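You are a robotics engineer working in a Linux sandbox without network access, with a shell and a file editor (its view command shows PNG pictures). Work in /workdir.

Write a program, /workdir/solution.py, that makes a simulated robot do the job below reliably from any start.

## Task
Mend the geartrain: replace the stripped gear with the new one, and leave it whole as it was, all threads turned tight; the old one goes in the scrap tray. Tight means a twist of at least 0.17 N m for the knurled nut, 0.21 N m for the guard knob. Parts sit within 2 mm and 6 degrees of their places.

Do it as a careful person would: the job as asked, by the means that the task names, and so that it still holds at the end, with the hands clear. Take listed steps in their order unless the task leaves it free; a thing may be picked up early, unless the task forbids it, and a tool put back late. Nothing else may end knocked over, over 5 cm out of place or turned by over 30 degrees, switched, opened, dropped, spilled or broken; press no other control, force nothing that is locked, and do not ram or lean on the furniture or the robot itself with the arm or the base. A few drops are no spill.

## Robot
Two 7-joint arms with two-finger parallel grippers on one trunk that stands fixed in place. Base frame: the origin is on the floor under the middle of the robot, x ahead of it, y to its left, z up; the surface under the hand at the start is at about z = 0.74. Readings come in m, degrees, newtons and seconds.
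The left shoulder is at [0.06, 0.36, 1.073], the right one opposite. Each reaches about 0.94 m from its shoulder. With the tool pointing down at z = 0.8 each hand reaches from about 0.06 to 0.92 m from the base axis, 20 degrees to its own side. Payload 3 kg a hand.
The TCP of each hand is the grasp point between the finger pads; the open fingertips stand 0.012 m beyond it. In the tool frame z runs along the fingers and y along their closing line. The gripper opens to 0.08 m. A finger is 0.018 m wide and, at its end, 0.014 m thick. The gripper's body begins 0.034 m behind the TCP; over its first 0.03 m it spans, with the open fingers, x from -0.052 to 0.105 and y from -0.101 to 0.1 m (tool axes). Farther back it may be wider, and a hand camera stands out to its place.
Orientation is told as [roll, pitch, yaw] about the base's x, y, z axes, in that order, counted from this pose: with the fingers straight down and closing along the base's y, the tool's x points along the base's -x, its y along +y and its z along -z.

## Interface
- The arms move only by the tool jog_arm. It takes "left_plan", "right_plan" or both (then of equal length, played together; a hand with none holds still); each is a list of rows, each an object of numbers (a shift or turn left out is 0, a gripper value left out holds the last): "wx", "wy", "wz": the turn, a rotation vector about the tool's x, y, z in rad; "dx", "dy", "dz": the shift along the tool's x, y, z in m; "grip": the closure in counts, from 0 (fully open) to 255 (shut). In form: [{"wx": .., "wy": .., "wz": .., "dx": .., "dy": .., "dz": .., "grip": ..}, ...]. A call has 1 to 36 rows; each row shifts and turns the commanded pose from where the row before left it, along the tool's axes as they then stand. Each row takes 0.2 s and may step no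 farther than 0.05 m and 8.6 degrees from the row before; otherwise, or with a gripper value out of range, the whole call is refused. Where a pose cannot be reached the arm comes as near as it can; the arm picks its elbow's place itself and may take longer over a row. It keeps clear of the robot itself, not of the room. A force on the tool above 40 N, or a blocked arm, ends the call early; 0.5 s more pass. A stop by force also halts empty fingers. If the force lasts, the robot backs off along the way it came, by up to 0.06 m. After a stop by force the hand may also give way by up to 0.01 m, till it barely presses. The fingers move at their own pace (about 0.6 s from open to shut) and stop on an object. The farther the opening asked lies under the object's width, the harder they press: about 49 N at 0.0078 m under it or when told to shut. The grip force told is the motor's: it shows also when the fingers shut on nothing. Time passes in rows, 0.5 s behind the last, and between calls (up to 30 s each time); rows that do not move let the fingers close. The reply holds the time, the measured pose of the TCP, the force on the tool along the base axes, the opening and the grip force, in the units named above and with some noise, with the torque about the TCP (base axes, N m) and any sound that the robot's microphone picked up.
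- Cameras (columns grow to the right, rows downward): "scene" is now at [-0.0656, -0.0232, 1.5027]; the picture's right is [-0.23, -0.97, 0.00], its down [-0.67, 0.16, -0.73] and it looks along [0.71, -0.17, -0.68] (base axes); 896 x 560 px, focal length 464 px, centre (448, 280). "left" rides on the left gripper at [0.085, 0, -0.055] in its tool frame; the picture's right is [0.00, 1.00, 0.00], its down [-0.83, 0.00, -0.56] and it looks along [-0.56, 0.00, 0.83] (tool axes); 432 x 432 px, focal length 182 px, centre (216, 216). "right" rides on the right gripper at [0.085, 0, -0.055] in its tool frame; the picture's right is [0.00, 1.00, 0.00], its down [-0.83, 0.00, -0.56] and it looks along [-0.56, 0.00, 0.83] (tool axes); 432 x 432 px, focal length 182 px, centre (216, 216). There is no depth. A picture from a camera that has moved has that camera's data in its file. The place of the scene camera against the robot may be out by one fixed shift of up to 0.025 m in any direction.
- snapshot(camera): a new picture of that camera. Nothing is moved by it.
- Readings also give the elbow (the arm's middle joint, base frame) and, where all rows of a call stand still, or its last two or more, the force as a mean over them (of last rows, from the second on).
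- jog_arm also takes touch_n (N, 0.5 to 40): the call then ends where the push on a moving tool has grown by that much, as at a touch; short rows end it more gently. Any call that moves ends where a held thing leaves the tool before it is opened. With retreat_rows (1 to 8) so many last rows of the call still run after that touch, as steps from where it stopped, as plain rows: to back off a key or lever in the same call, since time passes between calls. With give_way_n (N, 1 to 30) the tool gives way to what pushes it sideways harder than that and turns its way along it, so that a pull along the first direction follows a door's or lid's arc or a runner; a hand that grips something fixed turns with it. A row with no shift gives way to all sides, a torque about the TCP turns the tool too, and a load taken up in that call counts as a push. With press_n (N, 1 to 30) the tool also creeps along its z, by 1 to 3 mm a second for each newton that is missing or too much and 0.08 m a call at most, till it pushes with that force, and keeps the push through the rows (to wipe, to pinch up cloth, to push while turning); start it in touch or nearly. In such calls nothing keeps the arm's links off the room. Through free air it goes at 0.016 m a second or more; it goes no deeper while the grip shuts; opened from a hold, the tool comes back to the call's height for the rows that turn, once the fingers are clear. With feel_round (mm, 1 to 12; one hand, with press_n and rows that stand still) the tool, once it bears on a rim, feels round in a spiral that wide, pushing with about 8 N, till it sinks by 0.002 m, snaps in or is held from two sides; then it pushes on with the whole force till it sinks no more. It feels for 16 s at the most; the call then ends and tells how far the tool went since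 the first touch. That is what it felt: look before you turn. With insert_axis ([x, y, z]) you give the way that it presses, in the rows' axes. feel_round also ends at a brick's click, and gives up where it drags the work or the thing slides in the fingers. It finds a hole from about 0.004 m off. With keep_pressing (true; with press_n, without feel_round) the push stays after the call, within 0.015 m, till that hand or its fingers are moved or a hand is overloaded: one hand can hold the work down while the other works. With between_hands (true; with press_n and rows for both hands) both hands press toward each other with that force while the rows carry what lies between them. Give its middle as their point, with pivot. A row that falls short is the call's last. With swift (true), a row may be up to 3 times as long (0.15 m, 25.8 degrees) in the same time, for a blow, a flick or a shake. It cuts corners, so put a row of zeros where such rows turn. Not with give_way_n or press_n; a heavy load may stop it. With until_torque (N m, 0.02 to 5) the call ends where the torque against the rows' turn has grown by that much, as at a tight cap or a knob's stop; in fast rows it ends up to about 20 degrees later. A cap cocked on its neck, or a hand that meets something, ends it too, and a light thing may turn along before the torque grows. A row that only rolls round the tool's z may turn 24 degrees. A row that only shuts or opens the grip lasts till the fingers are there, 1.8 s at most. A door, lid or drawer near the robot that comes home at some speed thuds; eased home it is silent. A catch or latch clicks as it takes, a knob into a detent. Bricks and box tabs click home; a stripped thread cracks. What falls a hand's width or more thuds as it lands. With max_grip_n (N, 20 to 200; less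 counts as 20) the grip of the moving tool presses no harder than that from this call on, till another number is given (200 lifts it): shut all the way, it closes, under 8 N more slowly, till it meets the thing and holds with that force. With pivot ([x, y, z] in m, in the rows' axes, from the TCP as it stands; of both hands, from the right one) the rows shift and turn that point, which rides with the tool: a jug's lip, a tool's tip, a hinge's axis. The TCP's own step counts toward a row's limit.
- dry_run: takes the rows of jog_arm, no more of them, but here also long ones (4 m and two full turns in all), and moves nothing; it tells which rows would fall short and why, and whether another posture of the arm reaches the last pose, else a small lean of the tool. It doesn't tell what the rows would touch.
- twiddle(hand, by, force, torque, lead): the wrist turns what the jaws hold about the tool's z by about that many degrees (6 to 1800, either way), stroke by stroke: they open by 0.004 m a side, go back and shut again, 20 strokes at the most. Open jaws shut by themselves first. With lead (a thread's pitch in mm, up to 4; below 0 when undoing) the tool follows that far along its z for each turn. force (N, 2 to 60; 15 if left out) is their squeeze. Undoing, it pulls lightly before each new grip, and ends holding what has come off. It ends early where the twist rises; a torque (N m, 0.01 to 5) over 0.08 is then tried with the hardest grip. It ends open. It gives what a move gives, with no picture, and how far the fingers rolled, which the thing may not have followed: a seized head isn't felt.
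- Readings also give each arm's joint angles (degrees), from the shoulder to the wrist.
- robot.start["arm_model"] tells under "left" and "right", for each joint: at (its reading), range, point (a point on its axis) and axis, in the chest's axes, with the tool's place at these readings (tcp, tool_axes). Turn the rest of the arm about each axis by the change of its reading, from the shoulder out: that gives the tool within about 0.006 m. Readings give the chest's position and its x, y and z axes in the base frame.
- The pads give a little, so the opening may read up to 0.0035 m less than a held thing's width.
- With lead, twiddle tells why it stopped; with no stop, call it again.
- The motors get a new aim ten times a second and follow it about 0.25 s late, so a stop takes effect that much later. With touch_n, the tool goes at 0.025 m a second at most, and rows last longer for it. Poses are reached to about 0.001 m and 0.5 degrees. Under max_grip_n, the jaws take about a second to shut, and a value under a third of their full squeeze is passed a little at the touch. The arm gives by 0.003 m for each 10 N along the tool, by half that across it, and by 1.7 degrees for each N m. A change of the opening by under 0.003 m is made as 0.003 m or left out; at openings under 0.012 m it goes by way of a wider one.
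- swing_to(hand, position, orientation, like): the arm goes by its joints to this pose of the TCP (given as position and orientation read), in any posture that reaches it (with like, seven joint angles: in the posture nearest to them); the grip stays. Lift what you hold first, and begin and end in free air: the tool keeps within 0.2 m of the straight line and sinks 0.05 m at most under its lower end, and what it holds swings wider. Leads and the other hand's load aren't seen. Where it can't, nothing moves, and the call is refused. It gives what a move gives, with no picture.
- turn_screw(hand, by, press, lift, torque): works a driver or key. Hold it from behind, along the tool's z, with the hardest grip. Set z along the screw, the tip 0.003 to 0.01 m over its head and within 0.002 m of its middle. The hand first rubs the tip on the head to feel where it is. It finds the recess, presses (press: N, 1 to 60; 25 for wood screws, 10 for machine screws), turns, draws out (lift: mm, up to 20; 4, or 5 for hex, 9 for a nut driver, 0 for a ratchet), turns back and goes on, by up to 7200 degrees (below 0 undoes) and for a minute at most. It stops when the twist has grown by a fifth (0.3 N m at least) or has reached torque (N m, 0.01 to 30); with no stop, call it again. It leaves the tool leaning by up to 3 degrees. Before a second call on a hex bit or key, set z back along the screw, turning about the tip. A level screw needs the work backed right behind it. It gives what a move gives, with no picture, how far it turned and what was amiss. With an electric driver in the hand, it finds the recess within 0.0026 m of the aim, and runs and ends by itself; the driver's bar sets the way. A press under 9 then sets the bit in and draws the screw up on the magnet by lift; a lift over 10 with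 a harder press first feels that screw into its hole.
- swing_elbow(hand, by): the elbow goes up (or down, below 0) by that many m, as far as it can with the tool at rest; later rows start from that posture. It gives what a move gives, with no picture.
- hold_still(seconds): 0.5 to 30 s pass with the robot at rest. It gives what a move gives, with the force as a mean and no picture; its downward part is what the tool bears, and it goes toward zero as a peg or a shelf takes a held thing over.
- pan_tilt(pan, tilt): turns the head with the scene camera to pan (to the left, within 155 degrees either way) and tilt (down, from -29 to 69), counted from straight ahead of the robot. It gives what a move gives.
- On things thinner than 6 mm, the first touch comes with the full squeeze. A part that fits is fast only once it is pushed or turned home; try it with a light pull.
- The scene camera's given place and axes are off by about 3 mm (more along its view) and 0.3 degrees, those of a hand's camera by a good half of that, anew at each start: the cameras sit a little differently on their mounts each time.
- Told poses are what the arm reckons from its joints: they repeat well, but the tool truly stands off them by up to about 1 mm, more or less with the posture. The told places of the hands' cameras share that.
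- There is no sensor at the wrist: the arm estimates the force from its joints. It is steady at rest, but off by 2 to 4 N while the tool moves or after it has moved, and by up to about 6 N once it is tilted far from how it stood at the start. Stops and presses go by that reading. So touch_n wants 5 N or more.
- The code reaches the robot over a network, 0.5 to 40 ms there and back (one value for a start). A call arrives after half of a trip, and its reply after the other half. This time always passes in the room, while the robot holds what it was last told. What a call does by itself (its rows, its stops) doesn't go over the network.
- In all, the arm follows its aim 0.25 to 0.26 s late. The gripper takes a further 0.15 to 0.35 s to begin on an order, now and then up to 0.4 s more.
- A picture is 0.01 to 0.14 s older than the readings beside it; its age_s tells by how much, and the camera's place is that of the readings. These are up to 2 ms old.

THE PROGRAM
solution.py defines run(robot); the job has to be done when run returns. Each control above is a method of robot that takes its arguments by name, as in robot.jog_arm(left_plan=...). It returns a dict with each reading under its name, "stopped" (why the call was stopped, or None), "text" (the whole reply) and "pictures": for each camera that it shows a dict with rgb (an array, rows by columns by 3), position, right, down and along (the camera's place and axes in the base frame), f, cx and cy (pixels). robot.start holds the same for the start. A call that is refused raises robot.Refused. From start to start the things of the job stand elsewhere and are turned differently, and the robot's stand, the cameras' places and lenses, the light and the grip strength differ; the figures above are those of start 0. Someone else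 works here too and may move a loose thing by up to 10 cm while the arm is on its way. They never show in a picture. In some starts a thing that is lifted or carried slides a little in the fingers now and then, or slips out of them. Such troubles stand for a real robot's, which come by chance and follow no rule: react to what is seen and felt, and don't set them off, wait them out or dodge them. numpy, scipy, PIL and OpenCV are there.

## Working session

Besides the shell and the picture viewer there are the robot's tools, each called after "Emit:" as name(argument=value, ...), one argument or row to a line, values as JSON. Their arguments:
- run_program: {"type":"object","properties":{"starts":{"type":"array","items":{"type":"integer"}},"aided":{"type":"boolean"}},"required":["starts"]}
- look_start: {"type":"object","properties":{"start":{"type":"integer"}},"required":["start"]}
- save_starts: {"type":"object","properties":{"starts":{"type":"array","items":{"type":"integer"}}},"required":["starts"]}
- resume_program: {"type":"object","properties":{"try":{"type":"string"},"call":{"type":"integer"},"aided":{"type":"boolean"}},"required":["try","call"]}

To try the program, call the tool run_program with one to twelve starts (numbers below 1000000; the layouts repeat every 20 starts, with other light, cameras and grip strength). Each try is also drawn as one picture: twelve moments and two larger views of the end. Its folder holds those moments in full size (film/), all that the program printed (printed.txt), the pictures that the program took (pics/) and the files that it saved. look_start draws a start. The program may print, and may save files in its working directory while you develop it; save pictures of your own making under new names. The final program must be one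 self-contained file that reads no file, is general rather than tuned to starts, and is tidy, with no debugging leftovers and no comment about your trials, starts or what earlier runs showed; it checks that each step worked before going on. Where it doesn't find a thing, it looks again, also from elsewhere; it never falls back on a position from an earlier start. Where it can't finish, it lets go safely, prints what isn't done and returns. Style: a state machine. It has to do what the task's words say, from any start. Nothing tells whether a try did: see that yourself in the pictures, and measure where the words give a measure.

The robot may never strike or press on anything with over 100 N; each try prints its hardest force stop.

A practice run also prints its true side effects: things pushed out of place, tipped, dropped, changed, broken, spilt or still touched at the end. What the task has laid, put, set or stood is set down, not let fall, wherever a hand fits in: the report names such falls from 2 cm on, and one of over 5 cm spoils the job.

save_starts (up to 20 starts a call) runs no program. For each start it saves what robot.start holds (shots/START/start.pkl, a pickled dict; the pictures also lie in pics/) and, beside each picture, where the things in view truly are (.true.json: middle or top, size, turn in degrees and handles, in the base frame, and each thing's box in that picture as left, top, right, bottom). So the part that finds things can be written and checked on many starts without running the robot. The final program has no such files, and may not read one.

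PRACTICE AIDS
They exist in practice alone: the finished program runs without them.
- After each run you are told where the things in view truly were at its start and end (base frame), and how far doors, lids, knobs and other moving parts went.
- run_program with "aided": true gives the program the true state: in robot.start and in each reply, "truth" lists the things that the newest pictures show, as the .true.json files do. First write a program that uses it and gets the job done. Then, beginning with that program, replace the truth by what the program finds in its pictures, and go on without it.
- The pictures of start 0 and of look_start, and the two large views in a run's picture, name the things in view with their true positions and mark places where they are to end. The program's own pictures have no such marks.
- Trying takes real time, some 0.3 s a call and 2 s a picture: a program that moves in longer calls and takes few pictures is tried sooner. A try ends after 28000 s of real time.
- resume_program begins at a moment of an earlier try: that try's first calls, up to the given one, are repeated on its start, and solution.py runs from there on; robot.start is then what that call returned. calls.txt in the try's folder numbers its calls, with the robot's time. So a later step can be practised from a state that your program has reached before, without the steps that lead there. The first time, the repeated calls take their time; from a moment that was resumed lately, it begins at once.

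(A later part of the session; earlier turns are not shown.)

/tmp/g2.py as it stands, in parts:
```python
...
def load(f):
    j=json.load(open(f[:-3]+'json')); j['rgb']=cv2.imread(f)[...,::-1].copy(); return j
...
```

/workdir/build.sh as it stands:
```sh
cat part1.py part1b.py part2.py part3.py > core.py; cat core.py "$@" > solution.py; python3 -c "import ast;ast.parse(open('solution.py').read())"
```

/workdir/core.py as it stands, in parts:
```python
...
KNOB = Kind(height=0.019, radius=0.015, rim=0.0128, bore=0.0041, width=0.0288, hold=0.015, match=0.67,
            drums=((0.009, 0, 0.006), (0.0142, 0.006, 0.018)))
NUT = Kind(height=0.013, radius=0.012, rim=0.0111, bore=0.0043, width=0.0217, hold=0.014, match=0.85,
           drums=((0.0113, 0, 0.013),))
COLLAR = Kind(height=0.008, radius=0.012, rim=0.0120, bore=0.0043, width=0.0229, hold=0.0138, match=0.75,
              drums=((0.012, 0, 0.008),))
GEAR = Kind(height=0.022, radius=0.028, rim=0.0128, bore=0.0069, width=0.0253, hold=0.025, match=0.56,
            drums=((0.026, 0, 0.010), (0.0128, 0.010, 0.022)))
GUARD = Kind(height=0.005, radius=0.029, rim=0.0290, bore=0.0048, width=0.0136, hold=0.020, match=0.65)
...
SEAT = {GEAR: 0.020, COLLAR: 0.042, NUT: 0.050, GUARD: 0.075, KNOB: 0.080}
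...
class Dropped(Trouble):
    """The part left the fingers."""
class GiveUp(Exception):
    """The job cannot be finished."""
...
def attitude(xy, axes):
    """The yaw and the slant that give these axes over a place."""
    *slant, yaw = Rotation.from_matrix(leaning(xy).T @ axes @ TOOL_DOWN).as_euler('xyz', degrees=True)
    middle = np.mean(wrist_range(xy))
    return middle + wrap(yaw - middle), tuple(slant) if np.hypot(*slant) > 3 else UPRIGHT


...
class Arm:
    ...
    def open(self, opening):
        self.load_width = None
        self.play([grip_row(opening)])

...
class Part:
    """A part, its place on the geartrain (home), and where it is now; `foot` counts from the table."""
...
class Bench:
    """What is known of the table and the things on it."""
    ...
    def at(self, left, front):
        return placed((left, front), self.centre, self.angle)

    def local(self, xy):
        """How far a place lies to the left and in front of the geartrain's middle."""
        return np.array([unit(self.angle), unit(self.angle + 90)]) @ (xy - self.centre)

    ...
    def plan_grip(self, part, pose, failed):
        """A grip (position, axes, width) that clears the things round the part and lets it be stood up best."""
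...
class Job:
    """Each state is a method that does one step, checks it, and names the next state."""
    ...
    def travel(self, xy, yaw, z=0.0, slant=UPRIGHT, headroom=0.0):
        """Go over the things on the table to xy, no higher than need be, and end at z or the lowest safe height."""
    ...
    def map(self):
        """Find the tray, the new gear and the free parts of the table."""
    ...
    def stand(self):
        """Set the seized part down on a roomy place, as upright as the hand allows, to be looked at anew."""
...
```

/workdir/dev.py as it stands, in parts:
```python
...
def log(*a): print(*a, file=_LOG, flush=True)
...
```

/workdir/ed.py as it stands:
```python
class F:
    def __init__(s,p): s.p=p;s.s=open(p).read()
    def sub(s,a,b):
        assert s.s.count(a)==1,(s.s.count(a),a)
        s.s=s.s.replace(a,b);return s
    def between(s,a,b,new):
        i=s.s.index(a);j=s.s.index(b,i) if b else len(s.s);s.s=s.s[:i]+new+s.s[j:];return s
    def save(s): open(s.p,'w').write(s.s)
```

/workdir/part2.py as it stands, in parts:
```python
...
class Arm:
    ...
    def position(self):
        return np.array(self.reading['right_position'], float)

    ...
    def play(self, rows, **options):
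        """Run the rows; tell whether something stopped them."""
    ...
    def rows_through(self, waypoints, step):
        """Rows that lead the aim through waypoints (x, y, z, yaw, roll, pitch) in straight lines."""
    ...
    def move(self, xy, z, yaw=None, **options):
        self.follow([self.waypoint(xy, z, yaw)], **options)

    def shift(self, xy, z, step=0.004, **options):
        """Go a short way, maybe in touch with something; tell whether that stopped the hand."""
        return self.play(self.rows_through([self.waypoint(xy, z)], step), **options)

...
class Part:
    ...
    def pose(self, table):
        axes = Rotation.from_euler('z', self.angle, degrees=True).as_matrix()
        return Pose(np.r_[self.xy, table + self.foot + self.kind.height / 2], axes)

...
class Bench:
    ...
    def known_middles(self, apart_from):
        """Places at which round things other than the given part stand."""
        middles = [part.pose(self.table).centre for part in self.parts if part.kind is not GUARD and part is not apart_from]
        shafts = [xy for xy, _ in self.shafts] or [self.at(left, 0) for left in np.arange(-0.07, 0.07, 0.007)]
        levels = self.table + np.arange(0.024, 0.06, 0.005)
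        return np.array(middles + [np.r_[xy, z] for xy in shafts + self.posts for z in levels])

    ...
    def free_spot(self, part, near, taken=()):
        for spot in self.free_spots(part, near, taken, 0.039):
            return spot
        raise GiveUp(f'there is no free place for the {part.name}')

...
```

```bash
cd /workdir && sed -n 20,36p runs/037_start414/log.txt | cut -c1-260; echo; for s in 14 3 6; do grep "feel_down<measure" runs/037_start$s/log.txt | cut -c1-260; echo; done; grep -h "feel_down<measure" runs/0[2-3]*_start*/log.txt | grep -c "passed its limit"; grep -h "feel_down<measure" runs/0[2-3]*_start*/log.txt | grep -c stopped
```

```text
   > free_spot (array([ 0.53446635, -0.14974461]), np.float64(10.0))
15 travel<measure<_run_module_as_main t 25.3 p [0.5347, -0.1494, 0.7892] o [0.0, 0.0, 10.0] F [-1.0, -1.7, -1.6] Tz 0.13 w 0.08 g 0.1   
16 open<measure<_run_module_as_main t 26.6 p [0.5347, -0.1496, 0.7891] o [0.0, 0.0, 10.0] F [-1.1, -1.6, -1.9] Tz 0.13 w 0.0205 g 0.1   
17 shift<feel_down<measure t 28.7 p [0.5345, -0.1498, 0.7594] o [0.0, 0.1, 10.0] F [-0.3, 1.1, 0.1] Tz 0.08 w 0.0205 g 0.0 {'touch_n': 6}  
18 shift<feel_down<measure t 32.2 p [0.5344, -0.1503, 0.7525] o [0.0, 0.0, 10.0] F [0.1, 1.1, 0.2] Tz 0.01 w 0.0205 g 0.0 {'touch_n': 6} stopped in row 15: changed by as much as was asked; the commanded pose now  
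19 move<measure<_run_module_as_main t 32.9 p [0.5345, -0.1491, 0.7569] o [0.0, 0.0, 10.0] F [0.6, 0.3, -2.5] Tz -0.05 w 0.0205 g 0.1   
20 shift<feel_down<measure t 35.4 p [0.5351, -0.1489, 0.7526] o [0.0, 0.0, 10.0] F [-0.3, 0.2, -1.3] Tz 0.07 w 0.0205 g 0.1 {'touch_n': 6} stopped in row 10: passed its limit at 40 N (the readings are from after th 
21 move<measure<_run_module_as_main t 36.1 p [0.5335, -0.1504, 0.7571] o [0.0, 0.1, 10.0] F [0.9, 0.8, -2.6] Tz -0.03 w 0.0205 g 0.0   
22 move<measure<_run_module_as_main t 37.0 p [0.5343, -0.1496, 0.8004] o [0.0, 0.0, 10.0] F [-1.2, 1.0, -3.3] Tz -0.1 w 0.0205 g 0.1   
23 open<measure<_run_module_as_main t 38.3 p [0.5343, -0.1496, 0.8003] o [0.0, 0.0, 10.0] F [-1.5, 0.8, -3.4] Tz -0.06 w 0.0605 g 0.0   
24 travel<measure<_run_module_as_main t 41.5 p [0.6845, -0.1338, 0.9353] o [-0.1, -0.2, 0.2] F [-1.2, -0.7, -2.1] Tz 0.06 w 0.0605 g 0.1   
26 PIC 6 measure-_run_module_as_main t 42.5
   > ring_near [0.6654, -0.1339]
27 travel<measure<_run_module_as_main t 47.8 p [0.6647, -0.1335, 0.8642] o [0.2, -0.3, 160.7] F [-0.4, 0.6, -2.1] Tz -0.09 w 0.0605 g 0.1   
29 PIC 7 measure-_run_module_as_main t 48.8
   > ring_near [0.6649, -0.1335]
30 travel<measure<_run_module_as_main t 52.8 p [0.6651, -0.1335, 0.8644] o [0.1, 0.0, 50.2] F [-1.1, 0.5, -1.3] Tz 0.01 w 0.0605 g 0.1   

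17 shift<feel_down<measure t 27.6 p [0.5366, -0.1512, 0.7597] o [-0.1, 0.1, 10.0] F [1.3, 1.1, 1.4] Tz -0.12 w 0.0197 g 0.1 {'touch_n': 6}  
18 shift<feel_down<measure t 31.5 p [0.5372, -0.1509, 0.7524] o [0.0, 0.1, 10.0] F [0.4, 1.2, 1.2] Tz -0.16 w 0.0197 g 0.0 {'touch_n': 6} stopped in row 17: changed by as much as was asked; the commanded pose now  
20 shift<feel_down<measure t 35.2 p [0.537, -0.1511, 0.7522] o [0.0, 0.1, 10.0] F [0.3, 1.0, 1.0] Tz 0.04 w 0.0197 g 0.0 {'touch_n': 6} stopped in row 13: changed by as much as was asked; the commanded pose now  

17 shift<feel_down<measure t 28.6 p [0.537, 0.002, 0.7602] o [0.2, 0.1, 10.0] F [2.6, -1.1, 2.7] Tz 0.18 w 0.0205 g 0.1 {'touch_n': 6}  
18 shift<feel_down<measure t 33.0 p [0.5372, 0.0024, 0.7522] o [0.1, 0.1, 10.0] F [1.7, 0.6, 2.6] Tz 0.1 w 0.0205 g 0.1 {'touch_n': 6} stopped in row 20: changed by as much as was asked; the commanded pose now  
20 shift<feel_down<measure t 37.1 p [0.5368, 0.0022, 0.7523] o [0.0, -0.4, 10.0] F [1.9, -1.4, 0.9] Tz 0.18 w 0.0203 g 0.1 {'touch_n': 6} stopped in row 14: changed by as much as was asked; the commanded pose now  

17 shift<feel_down<measure t 29.6 p [0.5348, -0.0992, 0.7598] o [-0.1, 0.1, 10.0] F [-0.6, -0.6, -0.9] Tz 0.27 w 0.0205 g 0.0 {'touch_n': 6}  
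18 shift<feel_down<measure t 33.4 p [0.5353, -0.0992, 0.7528] o [-0.1, 0.1, 10.0] F [-0.3, 0.2, 0.2] Tz 0.25 w 0.0205 g 0.0 {'touch_n': 6} stopped in row 16: changed by as much as was asked; the commanded pose now  
20 shift<feel_down<measure t 37.1 p [0.5347, -0.0994, 0.7531] o [0.2, -0.1, 9.9] F [-0.3, 0.5, -0.9] Tz 0.11 w 0.0205 g 0.0 {'touch_n': 6} stopped in row 13: changed by as much as was asked; the commanded pose now  

1
38
```

```bash
cd /workdir && cat > hide.py <<'E'


# ======================= HIDDEN DROPS =======================
_park = Job.park
def _park2(self):
    arm, bench, part = self.arm, self.bench, self.part
    done = self.__dict__.setdefault('hidden', set())
    if part.name in ('collar',) and part.name not in done:
        done.add(part.name)
        rng = np.random.default_rng(int(self.robot.start['pictures']['right']['rgb'].sum()) + len(done))
        spot = bench.at(rng.uniform(-0.07, 0.07), rng.uniform(-0.07, -0.06))
        self.travel(spot, bench.facing)
        log('HIDE', part.name, bench.local(spot).round(3), spot.round(4), arm.position)
        arm.open(arm.opening + 0.01); part.held = False
        self.travel(bench.at(bench.local(spot)[0], 0.02), bench.facing)
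        raise Dropped('(hidden)')
    return _park(self)
Job.park = _park2
E
sh build.sh dev.py hide.py
```

```text
(no output)
```

Emit:
run_program(
  starts=[1,3,6,14],
)

```text
start 1: the program ran to its end; ended at 818 s after 481 calls; force stops 0; side effects: none; picture: runs/038_start1/film.png
truly, at the start (base frame, m): small gear middle [0.615, 0.024, 0.771], turned -90.0 degrees; thrust collar middle [0.615, 0.024, 0.786], turned -90.0 degrees; new gear middle [0.619, -0.242, 0.751], turned -174.0 degrees; thrust collar middle [0.615, -0.022, 0.786], turned -90.0 degrees; large gear middle [0.615, -0.076, 0.771], turned -90.0 degrees; thrust collar middle [0.615, -0.076, 0.786], turned -90.0 degrees; gear guard middle [0.615, -0.03, 0.828], turned -90.0 degrees; knurled nut middle [0.615, 0.024, 0.797], turned -90.0 degrees; knurled nut middle [0.615, -0.022, 0.797], turned -90.0 degrees; knurled nut middle [0.615, -0.076, 0.797], turned -90.0 degrees; guard knob middle [0.615, 0.066, 0.829], turned -90.0 degrees; guard knob middle [0.615, -0.126, 0.829], turned -90.0 degrees; stripped gear middle [0.615, -0.022, 0.771], turned -90.0 degrees; scrap tray top [0.62, 0.23, 0.744], turned -90.0 degrees; scrap tray middle [0.62, 0.23, 0.754], turned -90.0 degrees; gear leaflet middle [0.815, 0.288, 0.873], turned -94.0 degrees
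truly, at the end (base frame, m): small gear middle [0.615, 0.024, 0.771], turned -90.0 degrees; new gear middle [0.619, -0.242, 0.751], turned -174.0 degrees; thrust collar middle [0.681, -0.097, 0.744], turned -144.0 degrees; large gear middle [0.615, -0.076, 0.771], turned -90.0 degrees; thrust collar middle [0.615, -0.076, 0.786], turned -90.0 degrees; gear guard middle [0.451, -0.029, 0.754], turned -90.0 degrees; knurled nut middle [0.615, 0.024, 0.797], turned -90.0 degrees; knurled nut middle [0.451, 0.22, 0.746], turned 28.0 degrees; knurled nut middle [0.615, -0.076, 0.797], turned -90.0 degrees; guard knob middle [0.45, 0.131, 0.749], turned 144.0 degrees; guard knob middle [0.45, -0.189, 0.749], turned -163.0 degrees; stripped gear middle [0.615, -0.022, 0.771], turned -90.0 degrees; scrap tray top [0.62, 0.23, 0.744], turned -90.0 degrees
Park the right knob: it slipped out of the fingers.
Unscrew the nut: it slipped out of the fingers.
Pick the collar: it slipped out of the fingers.
Park the collar: (hidden).
Stopped, because the collar lies where the fingers cannot get at it. Not done: park the collar, scrap the stripped gear, fit the new gear, fit the collar, fit the nut, fit the guard, fit the right knob, fit the left knob.

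start 3: the program ran to its end; ended at 619 s after 346 calls; force stops 0; side effects: none; picture: runs/038_start3/film.png
truly, at the start (base frame, m): small gear middle [0.665, -0.026, 0.771], turned -90.0 degrees; thrust collar middle [0.665, -0.026, 0.786], turned -90.0 degrees; new gear middle [0.581, -0.298, 0.751], turned 25.0 degrees; thrust collar middle [0.665, -0.072, 0.786], turned -90.0 degrees; large gear middle [0.665, -0.126, 0.771], turned -90.0 degrees; thrust collar middle [0.665, -0.126, 0.786], turned -90.0 degrees; gear guard middle [0.665, -0.08, 0.828], turned -90.0 degrees; knurled nut middle [0.665, -0.026, 0.797], turned -90.0 degrees; knurled nut middle [0.665, -0.072, 0.797], turned -90.0 degrees; knurled nut middle [0.665, -0.126, 0.797], turned -90.0 degrees; guard knob middle [0.665, 0.016, 0.829], turned -90.0 degrees; guard knob middle [0.665, -0.176, 0.829], turned -90.0 degrees; stripped gear middle [0.665, -0.072, 0.771], turned -90.0 degrees; scrap tray top [0.708, 0.102, 0.744], turned -179.0 degrees; scrap tray middle [0.708, 0.102, 0.754], turned -179.0 degrees; gear leaflet middle [0.934, 0.157, 0.873], turned -94.0 degrees
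truly, at the end (base frame, m): small gear middle [0.665, -0.026, 0.771], turned -90.0 degrees; thrust collar middle [0.665, -0.026, 0.786], turned -90.0 degrees; new gear middle [0.581, -0.298, 0.751], turned 25.0 degrees; thrust collar middle [0.725, -0.126, 0.744], turned -145.0 degrees; large gear middle [0.665, -0.126, 0.771], turned -90.0 degrees; thrust collar middle [0.665, -0.126, 0.786], turned -90.0 degrees; gear guard middle [0.5, -0.08, 0.754], turned -90.0 degrees; knurled nut middle [0.665, -0.026, 0.797], turned -90.0 degrees; knurled nut middle [0.526, 0.13, 0.746], turned 168.0 degrees; knurled nut middle [0.665, -0.126, 0.797], turned -90.0 degrees; guard knob middle [0.5, 0.081, 0.749], turned 151.0 degrees; guard knob middle [0.5, -0.24, 0.749], turned 165.0 degrees; stripped gear middle [0.665, -0.072, 0.771], turned -90.0 degrees; scrap tray top [0.708, 0.102, 0.744], turned -179.0 degrees; pump leaflet middle [0.916, -0.3, 0.873], turned 90.0 degrees; scrap tray middle [0.708, 0.102, 0.754], turned -179.0 degrees
Park the collar: (hidden).
Stopped, because the collar lies where the fingers cannot get at it. Not done: park the collar, scrap the stripped gear, fit the new gear, fit the collar, fit the nut, fit the guard, fit the right knob, fit the left knob.

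start 6: the program ran to its end; ended at 2453 s after 1522 calls; force stops 1, the hardest at 40 N; side effects: none; picture: runs/038_start6/film.png
truly, at the start (base frame, m): small gear middle [0.665, -0.126, 0.771], turned -90.0 degrees; thrust collar middle [0.665, -0.126, 0.786], turned -90.0 degrees; new gear middle [0.569, -0.229, 0.751], turned 17.0 degrees; thrust collar middle [0.665, -0.172, 0.786], turned -90.0 degrees; large gear middle [0.665, -0.226, 0.771], turned -90.0 degrees; thrust collar middle [0.665, -0.226, 0.786], turned -90.0 degrees; gear guard middle [0.665, -0.18, 0.828], turned -90.0 degrees; knurled nut middle [0.665, -0.126, 0.797], turned -90.0 degrees; knurled nut middle [0.665, -0.172, 0.797], turned -90.0 degrees; knurled nut middle [0.665, -0.226, 0.797], turned -90.0 degrees; guard knob middle [0.665, -0.084, 0.829], turned -90.0 degrees; guard knob middle [0.665, -0.276, 0.829], turned -90.0 degrees; stripped gear middle [0.665, -0.172, 0.771], turned -90.0 degrees; scrap tray top [0.67, 0.08, 0.744], turned -90.0 degrees; scrap tray middle [0.67, 0.08, 0.754], turned -90.0 degrees
truly, at the end (base frame, m): small gear middle [0.665, -0.126, 0.771], turned -90.0 degrees; thrust collar middle [0.665, -0.126, 0.786], turned -90.0 degrees; new gear middle [0.524, -0.419, 0.751], turned 6.0 degrees; thrust collar middle [0.729, -0.224, 0.744], turned -145.0 degrees; large gear middle [0.665, -0.226, 0.771], turned -90.0 degrees; thrust collar middle [0.665, -0.226, 0.786], turned -90.0 degrees; gear guard middle [0.494, -0.18, 0.754], turned -90.0 degrees; knurled nut middle [0.665, -0.126, 0.797], turned -90.0 degrees; knurled nut middle [0.524, 0.03, 0.746], turned 170.0 degrees; knurled nut middle [0.665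, -0.226, 0.797], turned -90.0 degrees; guard knob middle [0.499, -0.02, 0.749], turned 158.0 degrees; guard knob middle [0.499, -0.339, 0.749], turned 173.0 degrees; stripped gear middle [0.665, -0.172, 0.771], turned -90.0 degrees; scrap tray top [0.67, 0.08, 0.744], turned -90.0 degrees; pump leaflet middle [0.916, -0.4, 0.873], turned 90.0 degrees; scrap tray middle [0.67, 0.08, 0.754], turned -90.0 degrees
Park the collar: (hidden).
Seize the collar: the fingers do not get round it.
Search the collar: the hand did not get where it was going.
Seize the collar: the fingers do not get round it.
Seize the collar: the fingers do not get round it.
Seize the collar: the fingers do not get round it.
Stopped, because the collar lies where the fingers cannot get at it. Not done: park the collar, scrap the stripped gear, fit the new gear, fit the collar, fit the nut, fit the guard, fit the right knob, fit the left knob.

start 14: the program ran to its end; ended at 646 s after 368 calls; force stops 0; side effects: none; picture: runs/038_start14/film.png
truly, at the start (base frame, m): small gear middle [0.665, -0.176, 0.771], turned -90.0 degrees; thrust collar middle [0.665, -0.176, 0.786], turned -90.0 degrees; new gear middle [0.584, -0.361, 0.751], turned -77.0 degrees; thrust collar middle [0.665, -0.222, 0.786], turned -90.0 degrees; large gear middle [0.665, -0.276, 0.771], turned -90.0 degrees; thrust collar middle [0.665, -0.276, 0.786], turned -90.0 degrees; gear guard middle [0.665, -0.23, 0.828], turned -90.0 degrees; knurled nut middle [0.665, -0.176, 0.797], turned -90.0 degrees; knurled nut middle [0.665, -0.222, 0.797], turned -90.0 degrees; knurled nut middle [0.665, -0.276, 0.797], turned -90.0 degrees; guard knob middle [0.665, -0.134, 0.829], turned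 -90.0 degrees; guard knob middle [0.665, -0.326, 0.829], turned -90.0 degrees; stripped gear middle [0.665, -0.222, 0.771], turned -90.0 degrees; scrap tray top [0.67, 0.03, 0.744], turned -90.0 degrees; scrap tray middle [0.67, 0.03, 0.754], turned -90.0 degrees; gear leaflet middle [0.893, 0.016, 0.873], turned -90.0 degrees
truly, at the end (base frame, m): small gear middle [0.665, -0.176, 0.771], turned -90.0 degrees; thrust collar middle [0.665, -0.176, 0.786], turned -90.0 degrees; new gear middle [0.584, -0.361, 0.751], turned -77.0 degrees; thrust collar middle [0.736, -0.171, 0.744], turned -145.0 degrees; large gear middle [0.665, -0.276, 0.771], turned -90.0 degrees; thrust collar middle [0.665, -0.276, 0.786], turned -90.0 degrees; gear guard middle [0.5, -0.229, 0.754], turned -90.0 degrees; knurled nut middle [0.665, -0.176, 0.797], turned -90.0 degrees; knurled nut middle [0.521, -0.021, 0.746], turned -175.0 degrees; knurled nut middle [0.665, -0.276, 0.797], turned -90.0 degrees; guard knob middle [0.5, -0.07, 0.749], turned 162.0 degrees; guard knob middle [0.499, -0.39, 0.749], turned 177.0 degrees; stripped gear middle [0.665, -0.222, 0.771], turned -90.0 degrees; scrap tray top [0.67, 0.03, 0.744], turned -90.0 degrees; fuse cover middle [0.62, 0.495, 0.776], turned -90.0 degrees
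Park the collar: (hidden).
Stopped, because the collar lies where the fingers cannot get at it. Not done: park the collar, scrap the stripped gear, fit the new gear, fit the collar, fit the nut, fit the guard, fit the right knob, fit the left knob.
```

```bash
cd /workdir && for s in 1 3 14; do echo "--$s"; grep -A100000 "^HIDE" runs/038_start$s/log.txt | grep -E "HIDE|>> (examine|find_part)" | cut -c1-150 | tail -4; done; echo; grep -A100000 "^HIDE" runs/038_start6/log.txt | grep -E "HIDE|after|== STATE|>> (find_part|plan_)|limit" | cut -c1-230
```

```text
--1
   >> examine ['c [0.6189, -0.2416, 0.7575] axis [0.01, -0.02, 1.0] tilt 1 score 0.50', 'c [0.6185, -0.2404, 0.7593] axis [0.13, 0.19, 0.97] tilt 13 s
   >> examine ['c [0.5965, 0.02, 0.7739] axis [0.88, 0.08, 0.47] tilt 62 score 0.51', 'c [0.5887, 0.101, 0.7467] axis [-0.06, 0.97, 0.24] tilt 76 scor
   >> examine ['c [0.4496, -0.1894, 0.7561] axis [-0.09, -0.03, 1.0] tilt 5 score 0.69', 'c [0.45, -0.204, 0.7447] axis [-0.05, -0.99, -0.15] tilt 99 
   >> find_part c [0.4496, -0.1894, 0.7561] axis [-0.09, -0.03, 1.0] tilt 5 score 0.69 cpu 29.5
--3
   >> examine ['c [0.5111, -0.0904, 0.7676] axis [0.8, 0.0, 0.6] tilt 53 score 0.48', 'c [0.5313, -0.0884, 0.7991] axis [0.52, 0.03, 0.86] tilt 31 sco
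   >> examine ['c [0.5002, -0.2395, 0.7558] axis [-0.11, -0.06, 0.99] tilt 7 score 0.67', 'c [0.5048, -0.2519, 0.7469] axis [-0.44, 0.84, 0.32] tilt 7
   >> examine ['c [0.5815, -0.2981, 0.7635] axis [-0.64, -0.01, 0.77] tilt 40 score 0.44', 'c [0.5845, -0.3067, 0.7518] axis [-0.59, 0.52, 0.62] tilt 
   >> find_part c [0.4997, -0.2403, 0.7555] axis [0.03, -0.01, 1.0] tilt 2 score 0.71 cpu 27.3
--14
   >> examine ['c [0.6185, -0.2885, 0.7677] axis [1.0, -0.03, 0.05] tilt 87 score 0.51', 'c [0.6177, -0.2889, 0.7689] axis [0.99, -0.05, 0.12] tilt 83
   >> examine ['c [0.5086, -0.0767, 0.7469] axis [-0.79, 0.45, 0.41] tilt 66 score 0.47', 'c [0.5, -0.0689, 0.7591] axis [-0.44, -0.09, 0.89] tilt 27 
   >> examine ['c [0.4961, -0.3805, 0.7669] axis [-0.1, 0.68, 0.73] tilt 43 score 0.44', 'c [0.4965, -0.3803, 0.7665] axis [-0.12, 0.67, 0.73] tilt 43
   >> find_part c [0.5004, -0.3894, 0.7555] axis [-0.08, 0.1, 0.99] tilt 7 score 0.68 cpu 35.9

HIDE collar [-0.043 -0.064] [ 0.729  -0.2233] [ 0.7286 -0.2238  0.8108]
   > after State.RECOVER
== STATE recover collar
== STATE search collar
   >> find_part c [0.5687, -0.2318, 0.7568] axis [0.04, 0.17, 0.98] tilt 10 score 0.58 cpu 62.2
== STATE seize collar
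   >> plan_grip p [0.568, -0.2303, 0.7665] o [0.0, -10.0, -65.0] w 0.0246 cpu 1.3
== STATE stand collar
   >> plan_release p [0.5246, -0.4203, 0.7556] o [0.0, 0.0, -75.0] cpu 0.1
== STATE search collar
   >> find_part c [0.5237, -0.4159, 0.755] axis [0.07, -0.19, 0.98] tilt 12 score 0.57 cpu 17.3
== STATE seize collar
   >> plan_grip p [0.5237, -0.4159, 0.755] o [0.0, 0.0, -70.0] w 0.0240 cpu 0.8
   > after State.RECOVER
== STATE recover collar
== STATE search collar
   > after State.RECOVER
== STATE recover collar
== STATE search collar
   >> find_part c [0.5233, -0.417, 0.755] axis [0.07, -0.11, 0.99] tilt 7 score 0.55 cpu 21.1
== STATE seize collar
   >> plan_grip p [0.5233, -0.417, 0.755] o [0.0, -0.0, 120.0] w 0.0240 cpu 0.7
   > after State.RECOVER
== STATE recover collar
== STATE search collar
   >> find_part c [0.5224, -0.4171, 0.7558] axis [0.13, -0.13, 0.98] tilt 10 score 0.56 cpu 17.0
== STATE seize collar
   >> plan_grip p [0.5224, -0.4171, 0.7558] o [0.0, 0.0, -45.0] w 0.0240 cpu 0.7
   > after State.RECOVER
== STATE recover collar
== STATE search collar
   >> find_part c [0.5236, -0.419, 0.7518] axis [0.05, 0.17, 0.98] tilt 10 score 0.55 cpu 20.2
== STATE seize collar
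   >> plan_grip p [0.5236, -0.419, 0.7558] o [0.0, -0.0, 75.0] w 0.0240 cpu 0.8
   > after State.RECOVER
== STATE recover collar
== STATE search collar
   >> find_part c [0.7281, -0.2237, 0.743] axis [-0.03, -0.03, 1.0] tilt 2 score 0.85 cpu 62.5
== STATE seize collar
```

```bash
cd /workdir && sed -n 60,135p part1b.py; grep -n "limit" runs/038_start6/log.txt | cut -c1-260; cat runs/038_start6/printed.txt | head -0; grep -B3 -A2 "after State" runs/038_start6/log.txt | grep -v PIC | cut -c1-240 | sed -n 6,22p
```

```text
    """The edge pieces of a round part at `centre` for each of the axes, and how well (0 to 1) the camera sees them."""
    (pieces, on_face), sight = edge_pieces(kind), normalised(camera - centre)
    frames = frames_about(axes, sight)
    rays = pieces.mean(1)[None, :, None] + (sight @ frames)[:, None, None] * np.arange(0.001, 0.04, 0.0025)[:, None]
    reach, z = np.hypot(rays[..., 0], rays[..., 1]), rays[..., 2]
    hidden = [(reach < radius + (0.002 if radius > 2 * kind.rim else -0.0003)) & (z > bottom + 0.0001) & (z < top - 0.0001)
              for radius, bottom, top in kind.drums]
    shown = ~np.any(hidden, axis=(0, 3)) * np.where(on_face, abs(axes @ sight)[:, None], 1)
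    return centre + np.einsum('pek,ajk->apej', pieces - (0, 0, kind.height / 2), frames), shown


def agreement(views, fields, kind, centre, axes, shifts):
    """How well the pictures' edges follow a round part's outline, for each of the axes and each shift of its centre."""
    total, lengths = 0, 0
    for view, field in zip(views, fields):
        ends, shown = outlines(kind, centre, axes, view.position)
        pixels = 2 * view.pixel(ends) + 0.5
        run = (pixels[:, :, 1] - pixels[:, :, 0]) @ (1, 1j) + 1e-9
        length = abs(run) * distance(view.position, centre) * shown
        weights = (-(run.conj() / abs(run)) ** 2 * length).astype(np.complex64)
        index = (np.round(pixels.mean(2)) @ (1, field.shape[1])).astype(np.int32)
        moved = (np.round(2 * (view.pixel(centre + shifts) - view.pixel(centre))) @ (1, field.shape[1])).astype(np.int32)
        total = total + (weights[:, None] @ field.take(index[:, :, None] + moved, mode='clip'))[:, 0].real
        lengths = lengths + length.sum(1)[:, None]
    return total / np.sqrt(lengths * lengths.mean())


def find_round_poses(views, kind, tiles, known, table):
    """The likeliest poses of a round part within the tiles, above the table and off the known places, best first."""
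    coarse, fine = ([edge_field(view, spread) for view in views] for spread in (2.0, 0.8))
    busy = np.sort([ndimage.map_coordinates(ndimage.maximum_filter(abs(field), 25), 2 * view.pixel(tiles).T[::-1], order=0)
                    for view, field in zip(views, coarse)], axis=0)[1]
    axes, shifts, guesses = sphere(100)[:50 * len(kind.drums)], cube(TILE / 2 - 0.0015, 0.003), []
    depths = depth_below(body_points(kind), frames_about(axes, UP))
    for tile in tiles[busy > 0.4]:
        scores = agreement(views, coarse, kind, tile, axes, shifts)
        scores[depths[:, None] > tile[2] + shifts[:, 2] - table + 0.004] = -1
        scores[:, np.linalg.norm((tile + shifts)[:, None] - known, axis=-1).min(1) < 0.009] = -1
        for _ in range(2):
            i, j = np.unravel_index(scores.argmax(), scores.shape)
            guesses.append((scores[i, j], tile + shifts[j], axes[i]))
            scores[axes @ axes[i] > 0.5] = -1
    poses = []
    for _, centre, axis in sorted(guesses, key=lambda guess: -guess[0])[:30]:
        for step, spread, fields in ((0.0012, 0.25, coarse), (0.0008, 0.15, fine), (0.0004, 0.06, fine)):
            axes, shifts = normalised(axis + spread * np.vstack([np.zeros(3), sphere(24)])), cube(2 * step, step)
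            scores = agreement(views, fields, kind, centre, axes, shifts)
            i, j = np.unravel_index(scores.argmax(), scores.shape)
            centre, axis = centre + shifts[j], axes[i]
        if np.linalg.norm(centre - known, axis=1).min() > 0.006:
            poses.append(Pose(centre, frames_about(axis, UP), scores.max() / kind.match))
    return sorted(poses, key=lambda pose: -pose.score)


def body_colour(views, kind, pose):
    """The typical colour of a round part, and its brightness against the pictures as a whole."""
    points = pose.centre + np.c_[polar((0, 0), 0.7 * kind.rim, 16), np.zeros(16)] @ pose.axes.T
    colours = [cv2.remap(np.asarray(view.picture['rgb'], np.float32), view.pixel(points)[None].astype(np.float32), None,
                         cv2.INTER_LINEAR)[0] / view.white for view in views]
    colour = np.median(np.vstack(colours), axis=0)
    return colour, colour.mean() / np.median([view.picture['rgb'][:view.rows] for view in views])


def yellow_patches(views, near, z):
    """Middles and directions of the large patches on the level z that most of the views show yellow."""
    xy = grid(near, 0.27, 0.003)
    yellow = np.mean([(yellowness(rgb) > 0.2) & seen for rgb, seen in (view.sample(xy, z) for view in views)], axis=0) > 0.4
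    return [bounding_box(patch)[:2] for patch in blobs(yellow, xy) if len(patch) > 150]


def find_guard_pose(views, centre, angle):
    """The pose that best lays the guard's plate over the pale yellow of the pictures and its handle over the deep yellow."""
    def rim(grown):
        length, width = np.add(GUARD_HALF, grown)
        return [(side * x, side * y, 0) for side in (-1, 1) for x, y in
                [(x, width) for x in np.linspace(-0.1, 0.1, 12)] + [(length, y) for y in np.linspace(-0.018, 0.018, 4)]]
24:18 shift<feel_down<measure t 30.9 p [0.5342, -0.0986, 0.7528] o [0.0, -0.1, 10.1] F [-2.1, -0.5, -0.1] Tz -0.01 w 0.0205 g 0.1 {'touch_n': 6} stopped in row 13: passed its limit at 40 N (the readings are from after th 
226 shift<recover<_run_module_as_main t 413.3 p [0.6444, -0.223, 0.8781] o [0.3, 0.1, -0.2] F [-0.4, 1.0, -0.5] Tz -0.12 w 0.0328 g 0.1   
--
621 travel<seize<_run_module_as_main t 1038.5 p [0.5232, -0.4156, 0.8013] o [0.1, -0.1, -70.2] F [-0.6, 0.9, 1.4] Tz 0.0 w 0.0376 g 0.0   
622 move<seize<_run_module_as_main t 1040.1 p [0.5236, -0.4157, 0.7798] o [0.1, -0.1, -70.2] F [-0.1, -1.2, 1.6] Tz 0.17 w 0.0376 g 0.1 {'touch_n': 12}  
623 shift<seize<_run_module_as_main t 1042.4 p [0.5238, -0.4156, 0.762] o [0.0, -0.1, -70.3] F [-0.6, 0.0, 2.3] Tz -0.03 w 0.0376 g 0.1 {'touch_n': 9} stopped in row 9: changed by as much as was asked; the commanded pose now l 
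   > after State.RECOVER
== STATE recover collar
624 shift<recover<_run_module_as_main t 1044.3 p [0.5235, -0.4157, 0.7865] o [0.1, -0.1, -70.2] F [-1.4, -0.3, 0.4] Tz -0.15 w 0.0376 g 0.0   
--
   >> examine ['c [0.4879, -0.0229, 0.7446] axis [0.83, 0.17, 0.54] tilt 57 score 0.43', 'c [0.4699, 0.0099, 0.794] axis [-0.48, 0.05, 0.88] tilt 29 score 0.42'] cpu 2.8
887 travel<look_over<look_round t 1454.1 p [0.6258, 0.0453, 0.8302] o [-0.2, -0.2, 175.8] F [0.4, 0.5, 1.0] Tz -0.09 w 0.0801 g 0.0   
   > after State.RECOVER
== STATE recover collar
888 shift<recover<_run_module_as_main t 1456.0 p [0.626, 0.0455, 0.8557] o [-0.1, 0.0, 175.8] F [1.0, -1.3, 1.8] Tz -0.07 w 0.0801 g 0.0   
--
993 travel<seize<_run_module_as_main t 1624.7 p [0.5238, -0.417, 0.7997] o [0.1, -0.3, 120.1] F [-1.3, 1.5, 2.7] Tz 0.01 w 0.0383 g 0.0   
994 move<seize<_run_module_as_main t 1626.3 p [0.5239, -0.417, 0.7796] o [0.0, 0.0, 119.9] F [-1.5, 0.7, 1.9] Tz 0.31 w 0.0383 g 0.1 {'touch_n': 12}  
```

```bash
cd /workdir && python3 - <<'E'
from ed import F
F('part2.py').sub('''        """Places at which round things other than the given part stand."""
        middles = [part.pose(self.table).centre for part in self.parts if part.kind is not GUARD and part is not apart_from]
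''','''        """Places along the axes of the round things other than the given part."""
        middles = [np.r_[part.xy, self.table + part.foot + level] for part in self.parts
                   if part.kind is not GUARD and part is not apart_from
                   for level in np.linspace(0.004, part.kind.height - 0.004, 4)]
''').save()
E
cat > probe.py <<'E'


def _measure(self):
    arm, bench = self.arm, self.bench
    spot, yaw = bench.free_spot(bench.parts[0], bench.at(0.08, 0.1))
    self.travel(spot, yaw)
    rng = np.random.default_rng(0)
    for name, opening, step, slant in (('base', 0.02, 0.0006, (0, 0)), ('slow', 0.02, 0.0003, (0, 0)), ('wide', 0.06, 0.0006, (0, 0)), ('shut', 0.0, 0.0006, (0, 0)),
                                      ('roll', 0.02, 0.0006, (2, 0)), ('pitch', 0.02, 0.0006, (0, 3))):
        arm.move(spot, 0.765); arm.open(opening)
        zs, hard = [], 0
        for k in range(70):
            xy = spot + rng.uniform(-0.004, 0.004, 2)
            arm.play(arm.rows_through([np.r_[xy, 0.7565 + rng.uniform(0, 0.001), yaw, slant]], 0.02))
            arm.shift(xy, 0.746, step=step, touch_n=6)
            hard += 'limit' in (arm.reading['stopped'] or ''); zs.append(arm.position[2])
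        print(name, 'hard', hard, 'z %.4f +- %.4f' % (np.mean(zs), np.std(zs)))
    raise GiveUp('probe test')
Job.measure = _measure
E
sh build.sh probe.py
```

```text
(no output)
```

Emit:
run_program(
  starts=[6,414],
)

```text
start 6: the program ran to its end; ended at 1596 s after 869 calls; force stops 1, the hardest at 40 N; side effects: none; picture: runs/039_start6/film.png
truly, at the start (base frame, m): small gear middle [0.665, -0.126, 0.771], turned -90.0 degrees; thrust collar middle [0.665, -0.126, 0.786], turned -90.0 degrees; new gear middle [0.569, -0.229, 0.751], turned 17.0 degrees; thrust collar middle [0.665, -0.172, 0.786], turned -90.0 degrees; large gear middle [0.665, -0.226, 0.771], turned -90.0 degrees; thrust collar middle [0.665, -0.226, 0.786], turned -90.0 degrees; gear guard middle [0.665, -0.18, 0.828], turned -90.0 degrees; knurled nut middle [0.665, -0.126, 0.797], turned -90.0 degrees; knurled nut middle [0.665, -0.172, 0.797], turned -90.0 degrees; knurled nut middle [0.665, -0.226, 0.797], turned -90.0 degrees; guard knob middle [0.665, -0.084, 0.829], turned -90.0 degrees; guard knob middle [0.665, -0.276, 0.829], turned -90.0 degrees; stripped gear middle [0.665, -0.172, 0.771], turned -90.0 degrees; scrap tray top [0.67, 0.08, 0.744], turned -90.0 degrees; scrap tray middle [0.67, 0.08, 0.754], turned -90.0 degrees
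truly, at the end (base frame, m): small gear middle [0.665, -0.126, 0.771], turned -90.0 degrees; thrust collar middle [0.665, -0.126, 0.786], turned -90.0 degrees; new gear middle [0.569, -0.229, 0.751], turned 17.0 degrees; thrust collar middle [0.665, -0.172, 0.786], turned -90.0 degrees; large gear middle [0.665, -0.226, 0.771], turned -90.0 degrees; thrust collar middle [0.665, -0.226, 0.786], turned -90.0 degrees; gear guard middle [0.665, -0.18, 0.828], turned -90.0 degrees; knurled nut middle [0.665, -0.126, 0.797], turned -90.0 degrees; knurled nut middle [0.665, -0.172, 0.797], turned -90.0 degrees; knurled nut middle [0.665, -0.226, 0.797], turned -90.0 degrees; guard knob middle [0.665, -0.084, 0.829], turned -90.0 degrees; guard knob middle [0.665, -0.276, 0.829], turned -90.0 degrees; stripped gear middle [0.665, -0.172, 0.771], turned -90.0 degrees; scrap tray top [0.67, 0.08, 0.744], turned -90.0 degrees; scrap tray middle [0.67, 0.08, 0.754], turned -90.0 degrees; fuse cover middle [0.62, 0.545, 0.776], turned -90.0 degrees
base hard 0 z 0.7530 +- 0.0001
slow hard 0 z 0.7530 +- 0.0001
wide hard 0 z 0.7530 +- 0.0001
shut hard 1 z 0.7530 +- 0.0001
roll hard 0 z 0.7530 +- 0.0001
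pitch hard 0 z 0.7534 +- 0.0001
Stopped, because probe test. Not done: park the right knob, park the left knob, park the guard, park the nut, park the collar, scrap the stripped gear, fit the new gear, fit the collar, fit the nut, fit the guard, fit the right knob, fit the left knob.

start 414: the program ran to its end; ended at 1650 s after 869 calls; force stops 4, the hardest at 40 N; side effects: none; picture: runs/039_start414/film.png
truly, at the start (base frame, m): small gear middle [0.665, -0.176, 0.771], turned -90.0 degrees; thrust collar middle [0.665, -0.176, 0.786], turned -90.0 degrees; new gear middle [0.584, -0.361, 0.751], turned -77.0 degrees; thrust collar middle [0.665, -0.222, 0.786], turned -90.0 degrees; large gear middle [0.665, -0.276, 0.771], turned -90.0 degrees; thrust collar middle [0.665, -0.276, 0.786], turned -90.0 degrees; gear guard middle [0.665, -0.23, 0.828], turned -90.0 degrees; knurled nut middle [0.665, -0.176, 0.797], turned -90.0 degrees; knurled nut middle [0.665, -0.222, 0.797], turned -90.0 degrees; knurled nut middle [0.665, -0.276, 0.797], turned -90.0 degrees; guard knob middle [0.665, -0.134, 0.829], turned -90.0 degrees; guard knob middle [0.665, -0.326, 0.829], turned -90.0 degrees; stripped gear middle [0.665, -0.222, 0.771], turned -90.0 degrees; scrap tray top [0.67, 0.03, 0.744], turned -90.0 degrees; scrap tray middle [0.67, 0.03, 0.754], turned -90.0 degrees; gear leaflet middle [0.893, 0.016, 0.873], turned -90.0 degrees
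truly, at the end (base frame, m): small gear middle [0.665, -0.176, 0.771], turned -90.0 degrees; thrust collar middle [0.665, -0.176, 0.786], turned -90.0 degrees; new gear middle [0.584, -0.361, 0.751], turned -77.0 degrees; thrust collar middle [0.665, -0.222, 0.786], turned -90.0 degrees; large gear middle [0.665, -0.276, 0.771], turned -90.0 degrees; thrust collar middle [0.665, -0.276, 0.786], turned -90.0 degrees; gear guard middle [0.665, -0.23, 0.828], turned -90.0 degrees; knurled nut middle [0.665, -0.176, 0.797], turned -90.0 degrees; knurled nut middle [0.665, -0.222, 0.797], turned -90.0 degrees; knurled nut middle [0.665, -0.276, 0.797], turned -90.0 degrees; guard knob middle [0.665, -0.134, 0.829], turned -90.0 degrees; guard knob middle [0.665, -0.326, 0.829], turned -90.0 degrees; stripped gear middle [0.665, -0.222, 0.771], turned -90.0 degrees; scrap tray top [0.67, 0.03, 0.744], turned -90.0 degrees; scrap tray middle [0.67, 0.03, 0.754], turned -90.0 degrees; fuse cover middle [0.62, 0.495, 0.776], turned -90.0 degrees
base hard 0 z 0.7525 +- 0.0001
slow hard 0 z 0.7525 +- 0.0001
wide hard 0 z 0.7525 +- 0.0001
shut hard 3 z 0.7525 +- 0.0001
roll hard 0 z 0.7525 +- 0.0001
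pitch hard 1 z 0.7527 +- 0.0002
Stopped, because probe test. Not done: park the right knob, park the left knob, park the guard, park the nut, park the collar, scrap the stripped gear, fit the new gear, fit the collar, fit the nut, fit the guard, fit the right knob, fit the left knob.
```

```bash
cd /workdir && export OMP_NUM_THREADS=1 && sh build.sh && grep -n "def hand_points" -A22 part1.py && grep -n "def clearance" -A22 part1.py && grep -n "def wrist_strain" -A10 part1.py && grep -n "def grips" -A32 part1b.py; grep -n "^HAND\|^BODY" -A8 part1.py; grep -h "table\b.*mount\|shaft" runs/038_start6/log.txt | cut -c1-300
```

```text
193:def hand_points(opening):
194-    tips = itertools.product((-0.009, 0.009), np.outer((-1, 1), opening / 2 + np.array([0, 0.014])).flat, [FINGER_TIP])
195-    return np.vstack([*tips, hand_body()])
196-
197-
198-def depth_below(points, axes):
199-    """How far points of a frame reach below its origin, for one set of axes or several."""
200-    return -(axes[..., 2, :] @ points.T).min(-1)
201-
202-
203-def clearance(obstacles, position, axes, opening, width=0.0):
204-    """Room between obstacle points and the hand, whose fingers close to `width`; room ahead of it counts fourfold."""
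205-    x, y, z = ((obstacles - position) @ axes).T
206-    thickness = np.interp(z, (-PALM, FINGER_TIP), (0.026, 0.014))
207-    fingers = np.max([abs(x) - 0.0105, abs(y) - opening / 2 - thickness, 4 * (z - FINGER_TIP)], axis=0)
208-    fingers[abs(y) < width / 2] = np.inf
209-    palm = np.max([abs(x) - 0.052, abs(y) - 0.101, 4 * (z + PALM)], axis=0)
210-    camera = np.max([-x, x - 0.105, abs(y) - 0.022, 4 * (z + PALM)], axis=0)
211-    return min(fingers.min(), palm.min(), camera.min())
212-
213-
214-@functools.cache
215-def body_points(kind):
203:def clearance(obstacles, position, axes, opening, width=0.0):
204-    """Room between obstacle points and the hand, whose fingers close to `width`; room ahead of it counts fourfold."""
205-    x, y, z = ((obstacles - position) @ axes).T
206-    thickness = np.interp(z, (-PALM, FINGER_TIP), (0.026, 0.014))
207-    fingers = np.max([abs(x) - 0.0105, abs(y) - opening / 2 - thickness, 4 * (z - FINGER_TIP)], axis=0)
208-    fingers[abs(y) < width / 2] = np.inf
209-    palm = np.max([abs(x) - 0.052, abs(y) - 0.101, 4 * (z + PALM)], axis=0)
210-    camera = np.max([-x, x - 0.105, abs(y) - 0.022, 4 * (z + PALM)], axis=0)
211-    return min(fingers.min(), palm.min(), camera.min())
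212-
213-
214-@functools.cache
215-def body_points(kind):
216-    """Points on a part's edges, about the middle of its body."""
217-    if kind is GUARD:
218-        faces = [slab((0, 0), 0, half, z) for half, z in ((GUARD_HALF, 0), (GUARD_HALF, GUARD.height), (HANDLE_HALF, HANDLE_TOP))]
219-    else:
220-        faces = [disc((0, 0), radius, z) for radius, *ends in kind.drums for z in ends]
221-    return np.vstack(faces) - kind.height / 2 * UP
222-
223-
224-def robust_solve(matrix, values, weights, scale=0.0003):
225-    """Weighted least squares that discounts outliers; gives the solution and the residuals."""
180:def wrist_strain(xy, axes):
181-    """How far a pose turns the wrist beyond its easy range."""
182-    yaw = attitude(xy, axes)[0]
183-    return abs(yaw - np.clip(yaw, *wrist_range(xy)))
184-
185-
186-@functools.cache
187-def hand_body():
188-    """Points under the gripper's body, with a margin, and round the wrist, in the tool's axes."""
189-    palm = slab((0.0265, 0), 0, (0.0785, 0.101), 0.004 - PALM)
190-    return np.vstack([palm] + [disc((0, 0), 0.06, -back) for back in np.linspace(0.08, WRIST_LENGTH, 6)])
166:def grips(kind, pose, facing):
167-    """The ways to grip a part, as (middle, closing line, width, skew); a skew grip turns the part as the fingers close."""
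168-    along, across, axis = pose.axes.T
169-    if kind is GUARD:
170-        handle = pose.centre + HANDLE_TOP / 2 * axis
171-        ways = [(handle, across, 2 * HANDLE_HALF[1], 0), (handle, along, 2 * HANDLE_HALF[0], 0)] if axis[2] > -0.4 else []
172-        if abs(axis[2]) < 0.82:
173-            upper_edge = pose.centre + np.sign(across[2]) * (GUARD_HALF[1] - 0.004) * across
174-            for rise in np.clip(axis[2], -0.42, 0.42) * np.array([1, 0.5, 0]):
175-                line = np.r_[normalised(axis[:2]) * np.sqrt(1 - rise ** 2), rise]
176-                ways.append((upper_edge, line, 0.014, 0.1 + 0.3 * abs(axis[2] - rise)))
177-    else:
178-        lines = [np.r_[unit(facing + turn), 0] for turn in range(0, 180, 5)]
179-        lines += [line for line in unit(np.arange(0, 180, 10)).T @ (along, across) if abs(line[2]) > 0.1]
180-        ways = []
181-        for (radius, bottom, top), line in itertools.product([drum for drum in kind.drums if drum[0] > 0.01], lines):
182-            middle = pose.centre + (bottom + top - kind.height) / 2 * axis
183-            points = pose.points(kind)
184-            if radius < max(kind.drums)[0]:
185-                points = points[(points - middle) @ axis > (bottom - top) / 2 + 0.001]
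186-            span, slant = (points - middle) @ line, abs(line @ axis)
187-            ways.append((middle + (span.max() + span.min()) / 2 * line, line, np.ptp(span), min(slant, np.sqrt(1 - slant ** 2))))
188-    return [(middle, side * line, *rest) for middle, line, *rest in ways for side in (1, -1) if abs(line[2]) < 0.45]
189-
190-
191-@functools.cache
192-def release_slants():
193-    """Slants of the tool, its axes at each, and how far the shut hand then reaches below its TCP."""
194-    slants = np.array(list(itertools.product(range(-30, 31, 10), range(-35, 61, 5))), float)
195-    axes = read_axes(np.c_[slants, np.zeros(len(slants))])
196-    return slants, axes, depth_below(hand_points(0.0), axes)
197-
198-
   table 0.7404000000000001 mount [-0.0012 -0.0004  0.0031  0.0005 -0.0008 -0.0013] posts [[0.6645, -0.2764], [0.6646, -0.0845]] tray (array([0.66569513, 0.0794081 ]), -90.0)
   shaft [ 0.6648 -0.1725] [(array([ 0.66478508, -0.12590882]), 20), (array([ 0.66488281, -0.22676143]), 28)]
```

```bash
cd /workdir && export OMP_NUM_THREADS=1 && cat > /tmp/beh.py <<'E'
import sys; sys.path.insert(0,'/workdir')
from core import *
import core
m=np.load('runs/038_start6/map.npz')
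def bench(clutter=True, guard=False):
    b=Bench([np.array([0.6645,-0.2764]),np.array([0.6646,-0.0845])]); b.table=0.7404
    b.bare=m['bare']; b.tray=(np.array([0.6657,0.0794]),-90.)
    if clutter: b.clutter=m['clutter']
    sh=np.array([0.6648,-0.1725]); b.shafts=[(np.array([0.6648,-0.1259]),20),(np.array([0.6649,-0.2268]),28)]
    b.parts=[Part('nut',NUT,sh,np.array([0.52,0.03]),0.),Part('stripped gear',GEAR,sh,sh,SEAT[GEAR],mounted=True)]
    if guard: b.parts.append(Part('guard',GUARD,b.centre,b.centre,SEAT[GUARD],b.angle,mounted=True))
    return b
c=m['clutter']; b=bench(); loc=np.array([b.local(p[:2]) for p in c]); s=(abs(loc[:,0])<0.15)&(loc[:,1]>-0.2)
for f in np.arange(-0.07,-0.2,-0.016):
    k=s&(abs(loc[:,1]-f)<0.005); print(round(f,3), k.sum(), c[k,2].max() if k.any() else None)
for clutter,guard in ((True,False),(False,False),(False,True)):
  print('clutter',clutter,'guard',guard)
  for kind in ((COLLAR,) if not guard else (KNOB,)):
    for front in (-0.062,-0.075,-0.09):
      out=[]
      for left in (-0.11,-0.043,0.0,0.06):
        b=bench(clutter,guard); p=Part('x',kind,None,b.at(left,front),0.0); b.parts.append(p)
        try:
            pos,ax,w=b.plan_grip(p,p.pose(b.table),[]); y,sl=attitude(pos[:2],ax); out.append('%.0f/%.0f'%(y,sl[1]))
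        except GiveUp: out.append('-')
      print(front,out)
E
python3 /tmp/beh.py
```

```text
-0.07 12 0.004
-0.086 23 0.028
-0.102 0 None
-0.118 0 None
-0.134 0 None
-0.15 0 None
-0.166 9 0.028
-0.182 10 0.06
-0.198 0 None
clutter True guard False
-0.062 ['175/0', '180/0', '-', '-']
-0.075 ['135/0', '-', '-', '-']
-0.09 ['130/0', '-', '-', '-']
clutter False guard False
-0.062 ['165/0', '180/0', '180/0', '185/0']
-0.075 ['145/0', '175/0', '175/0', '170/0']
-0.09 ['135/0', '160/0', '165/0', '160/0']
clutter False guard True
-0.062 ['-', '-', '-', '-']
-0.075 ['180/0', '180/0', '180/0', '180/0']
-0.09 ['165/0', '180/0', '180/0', '180/0']
```

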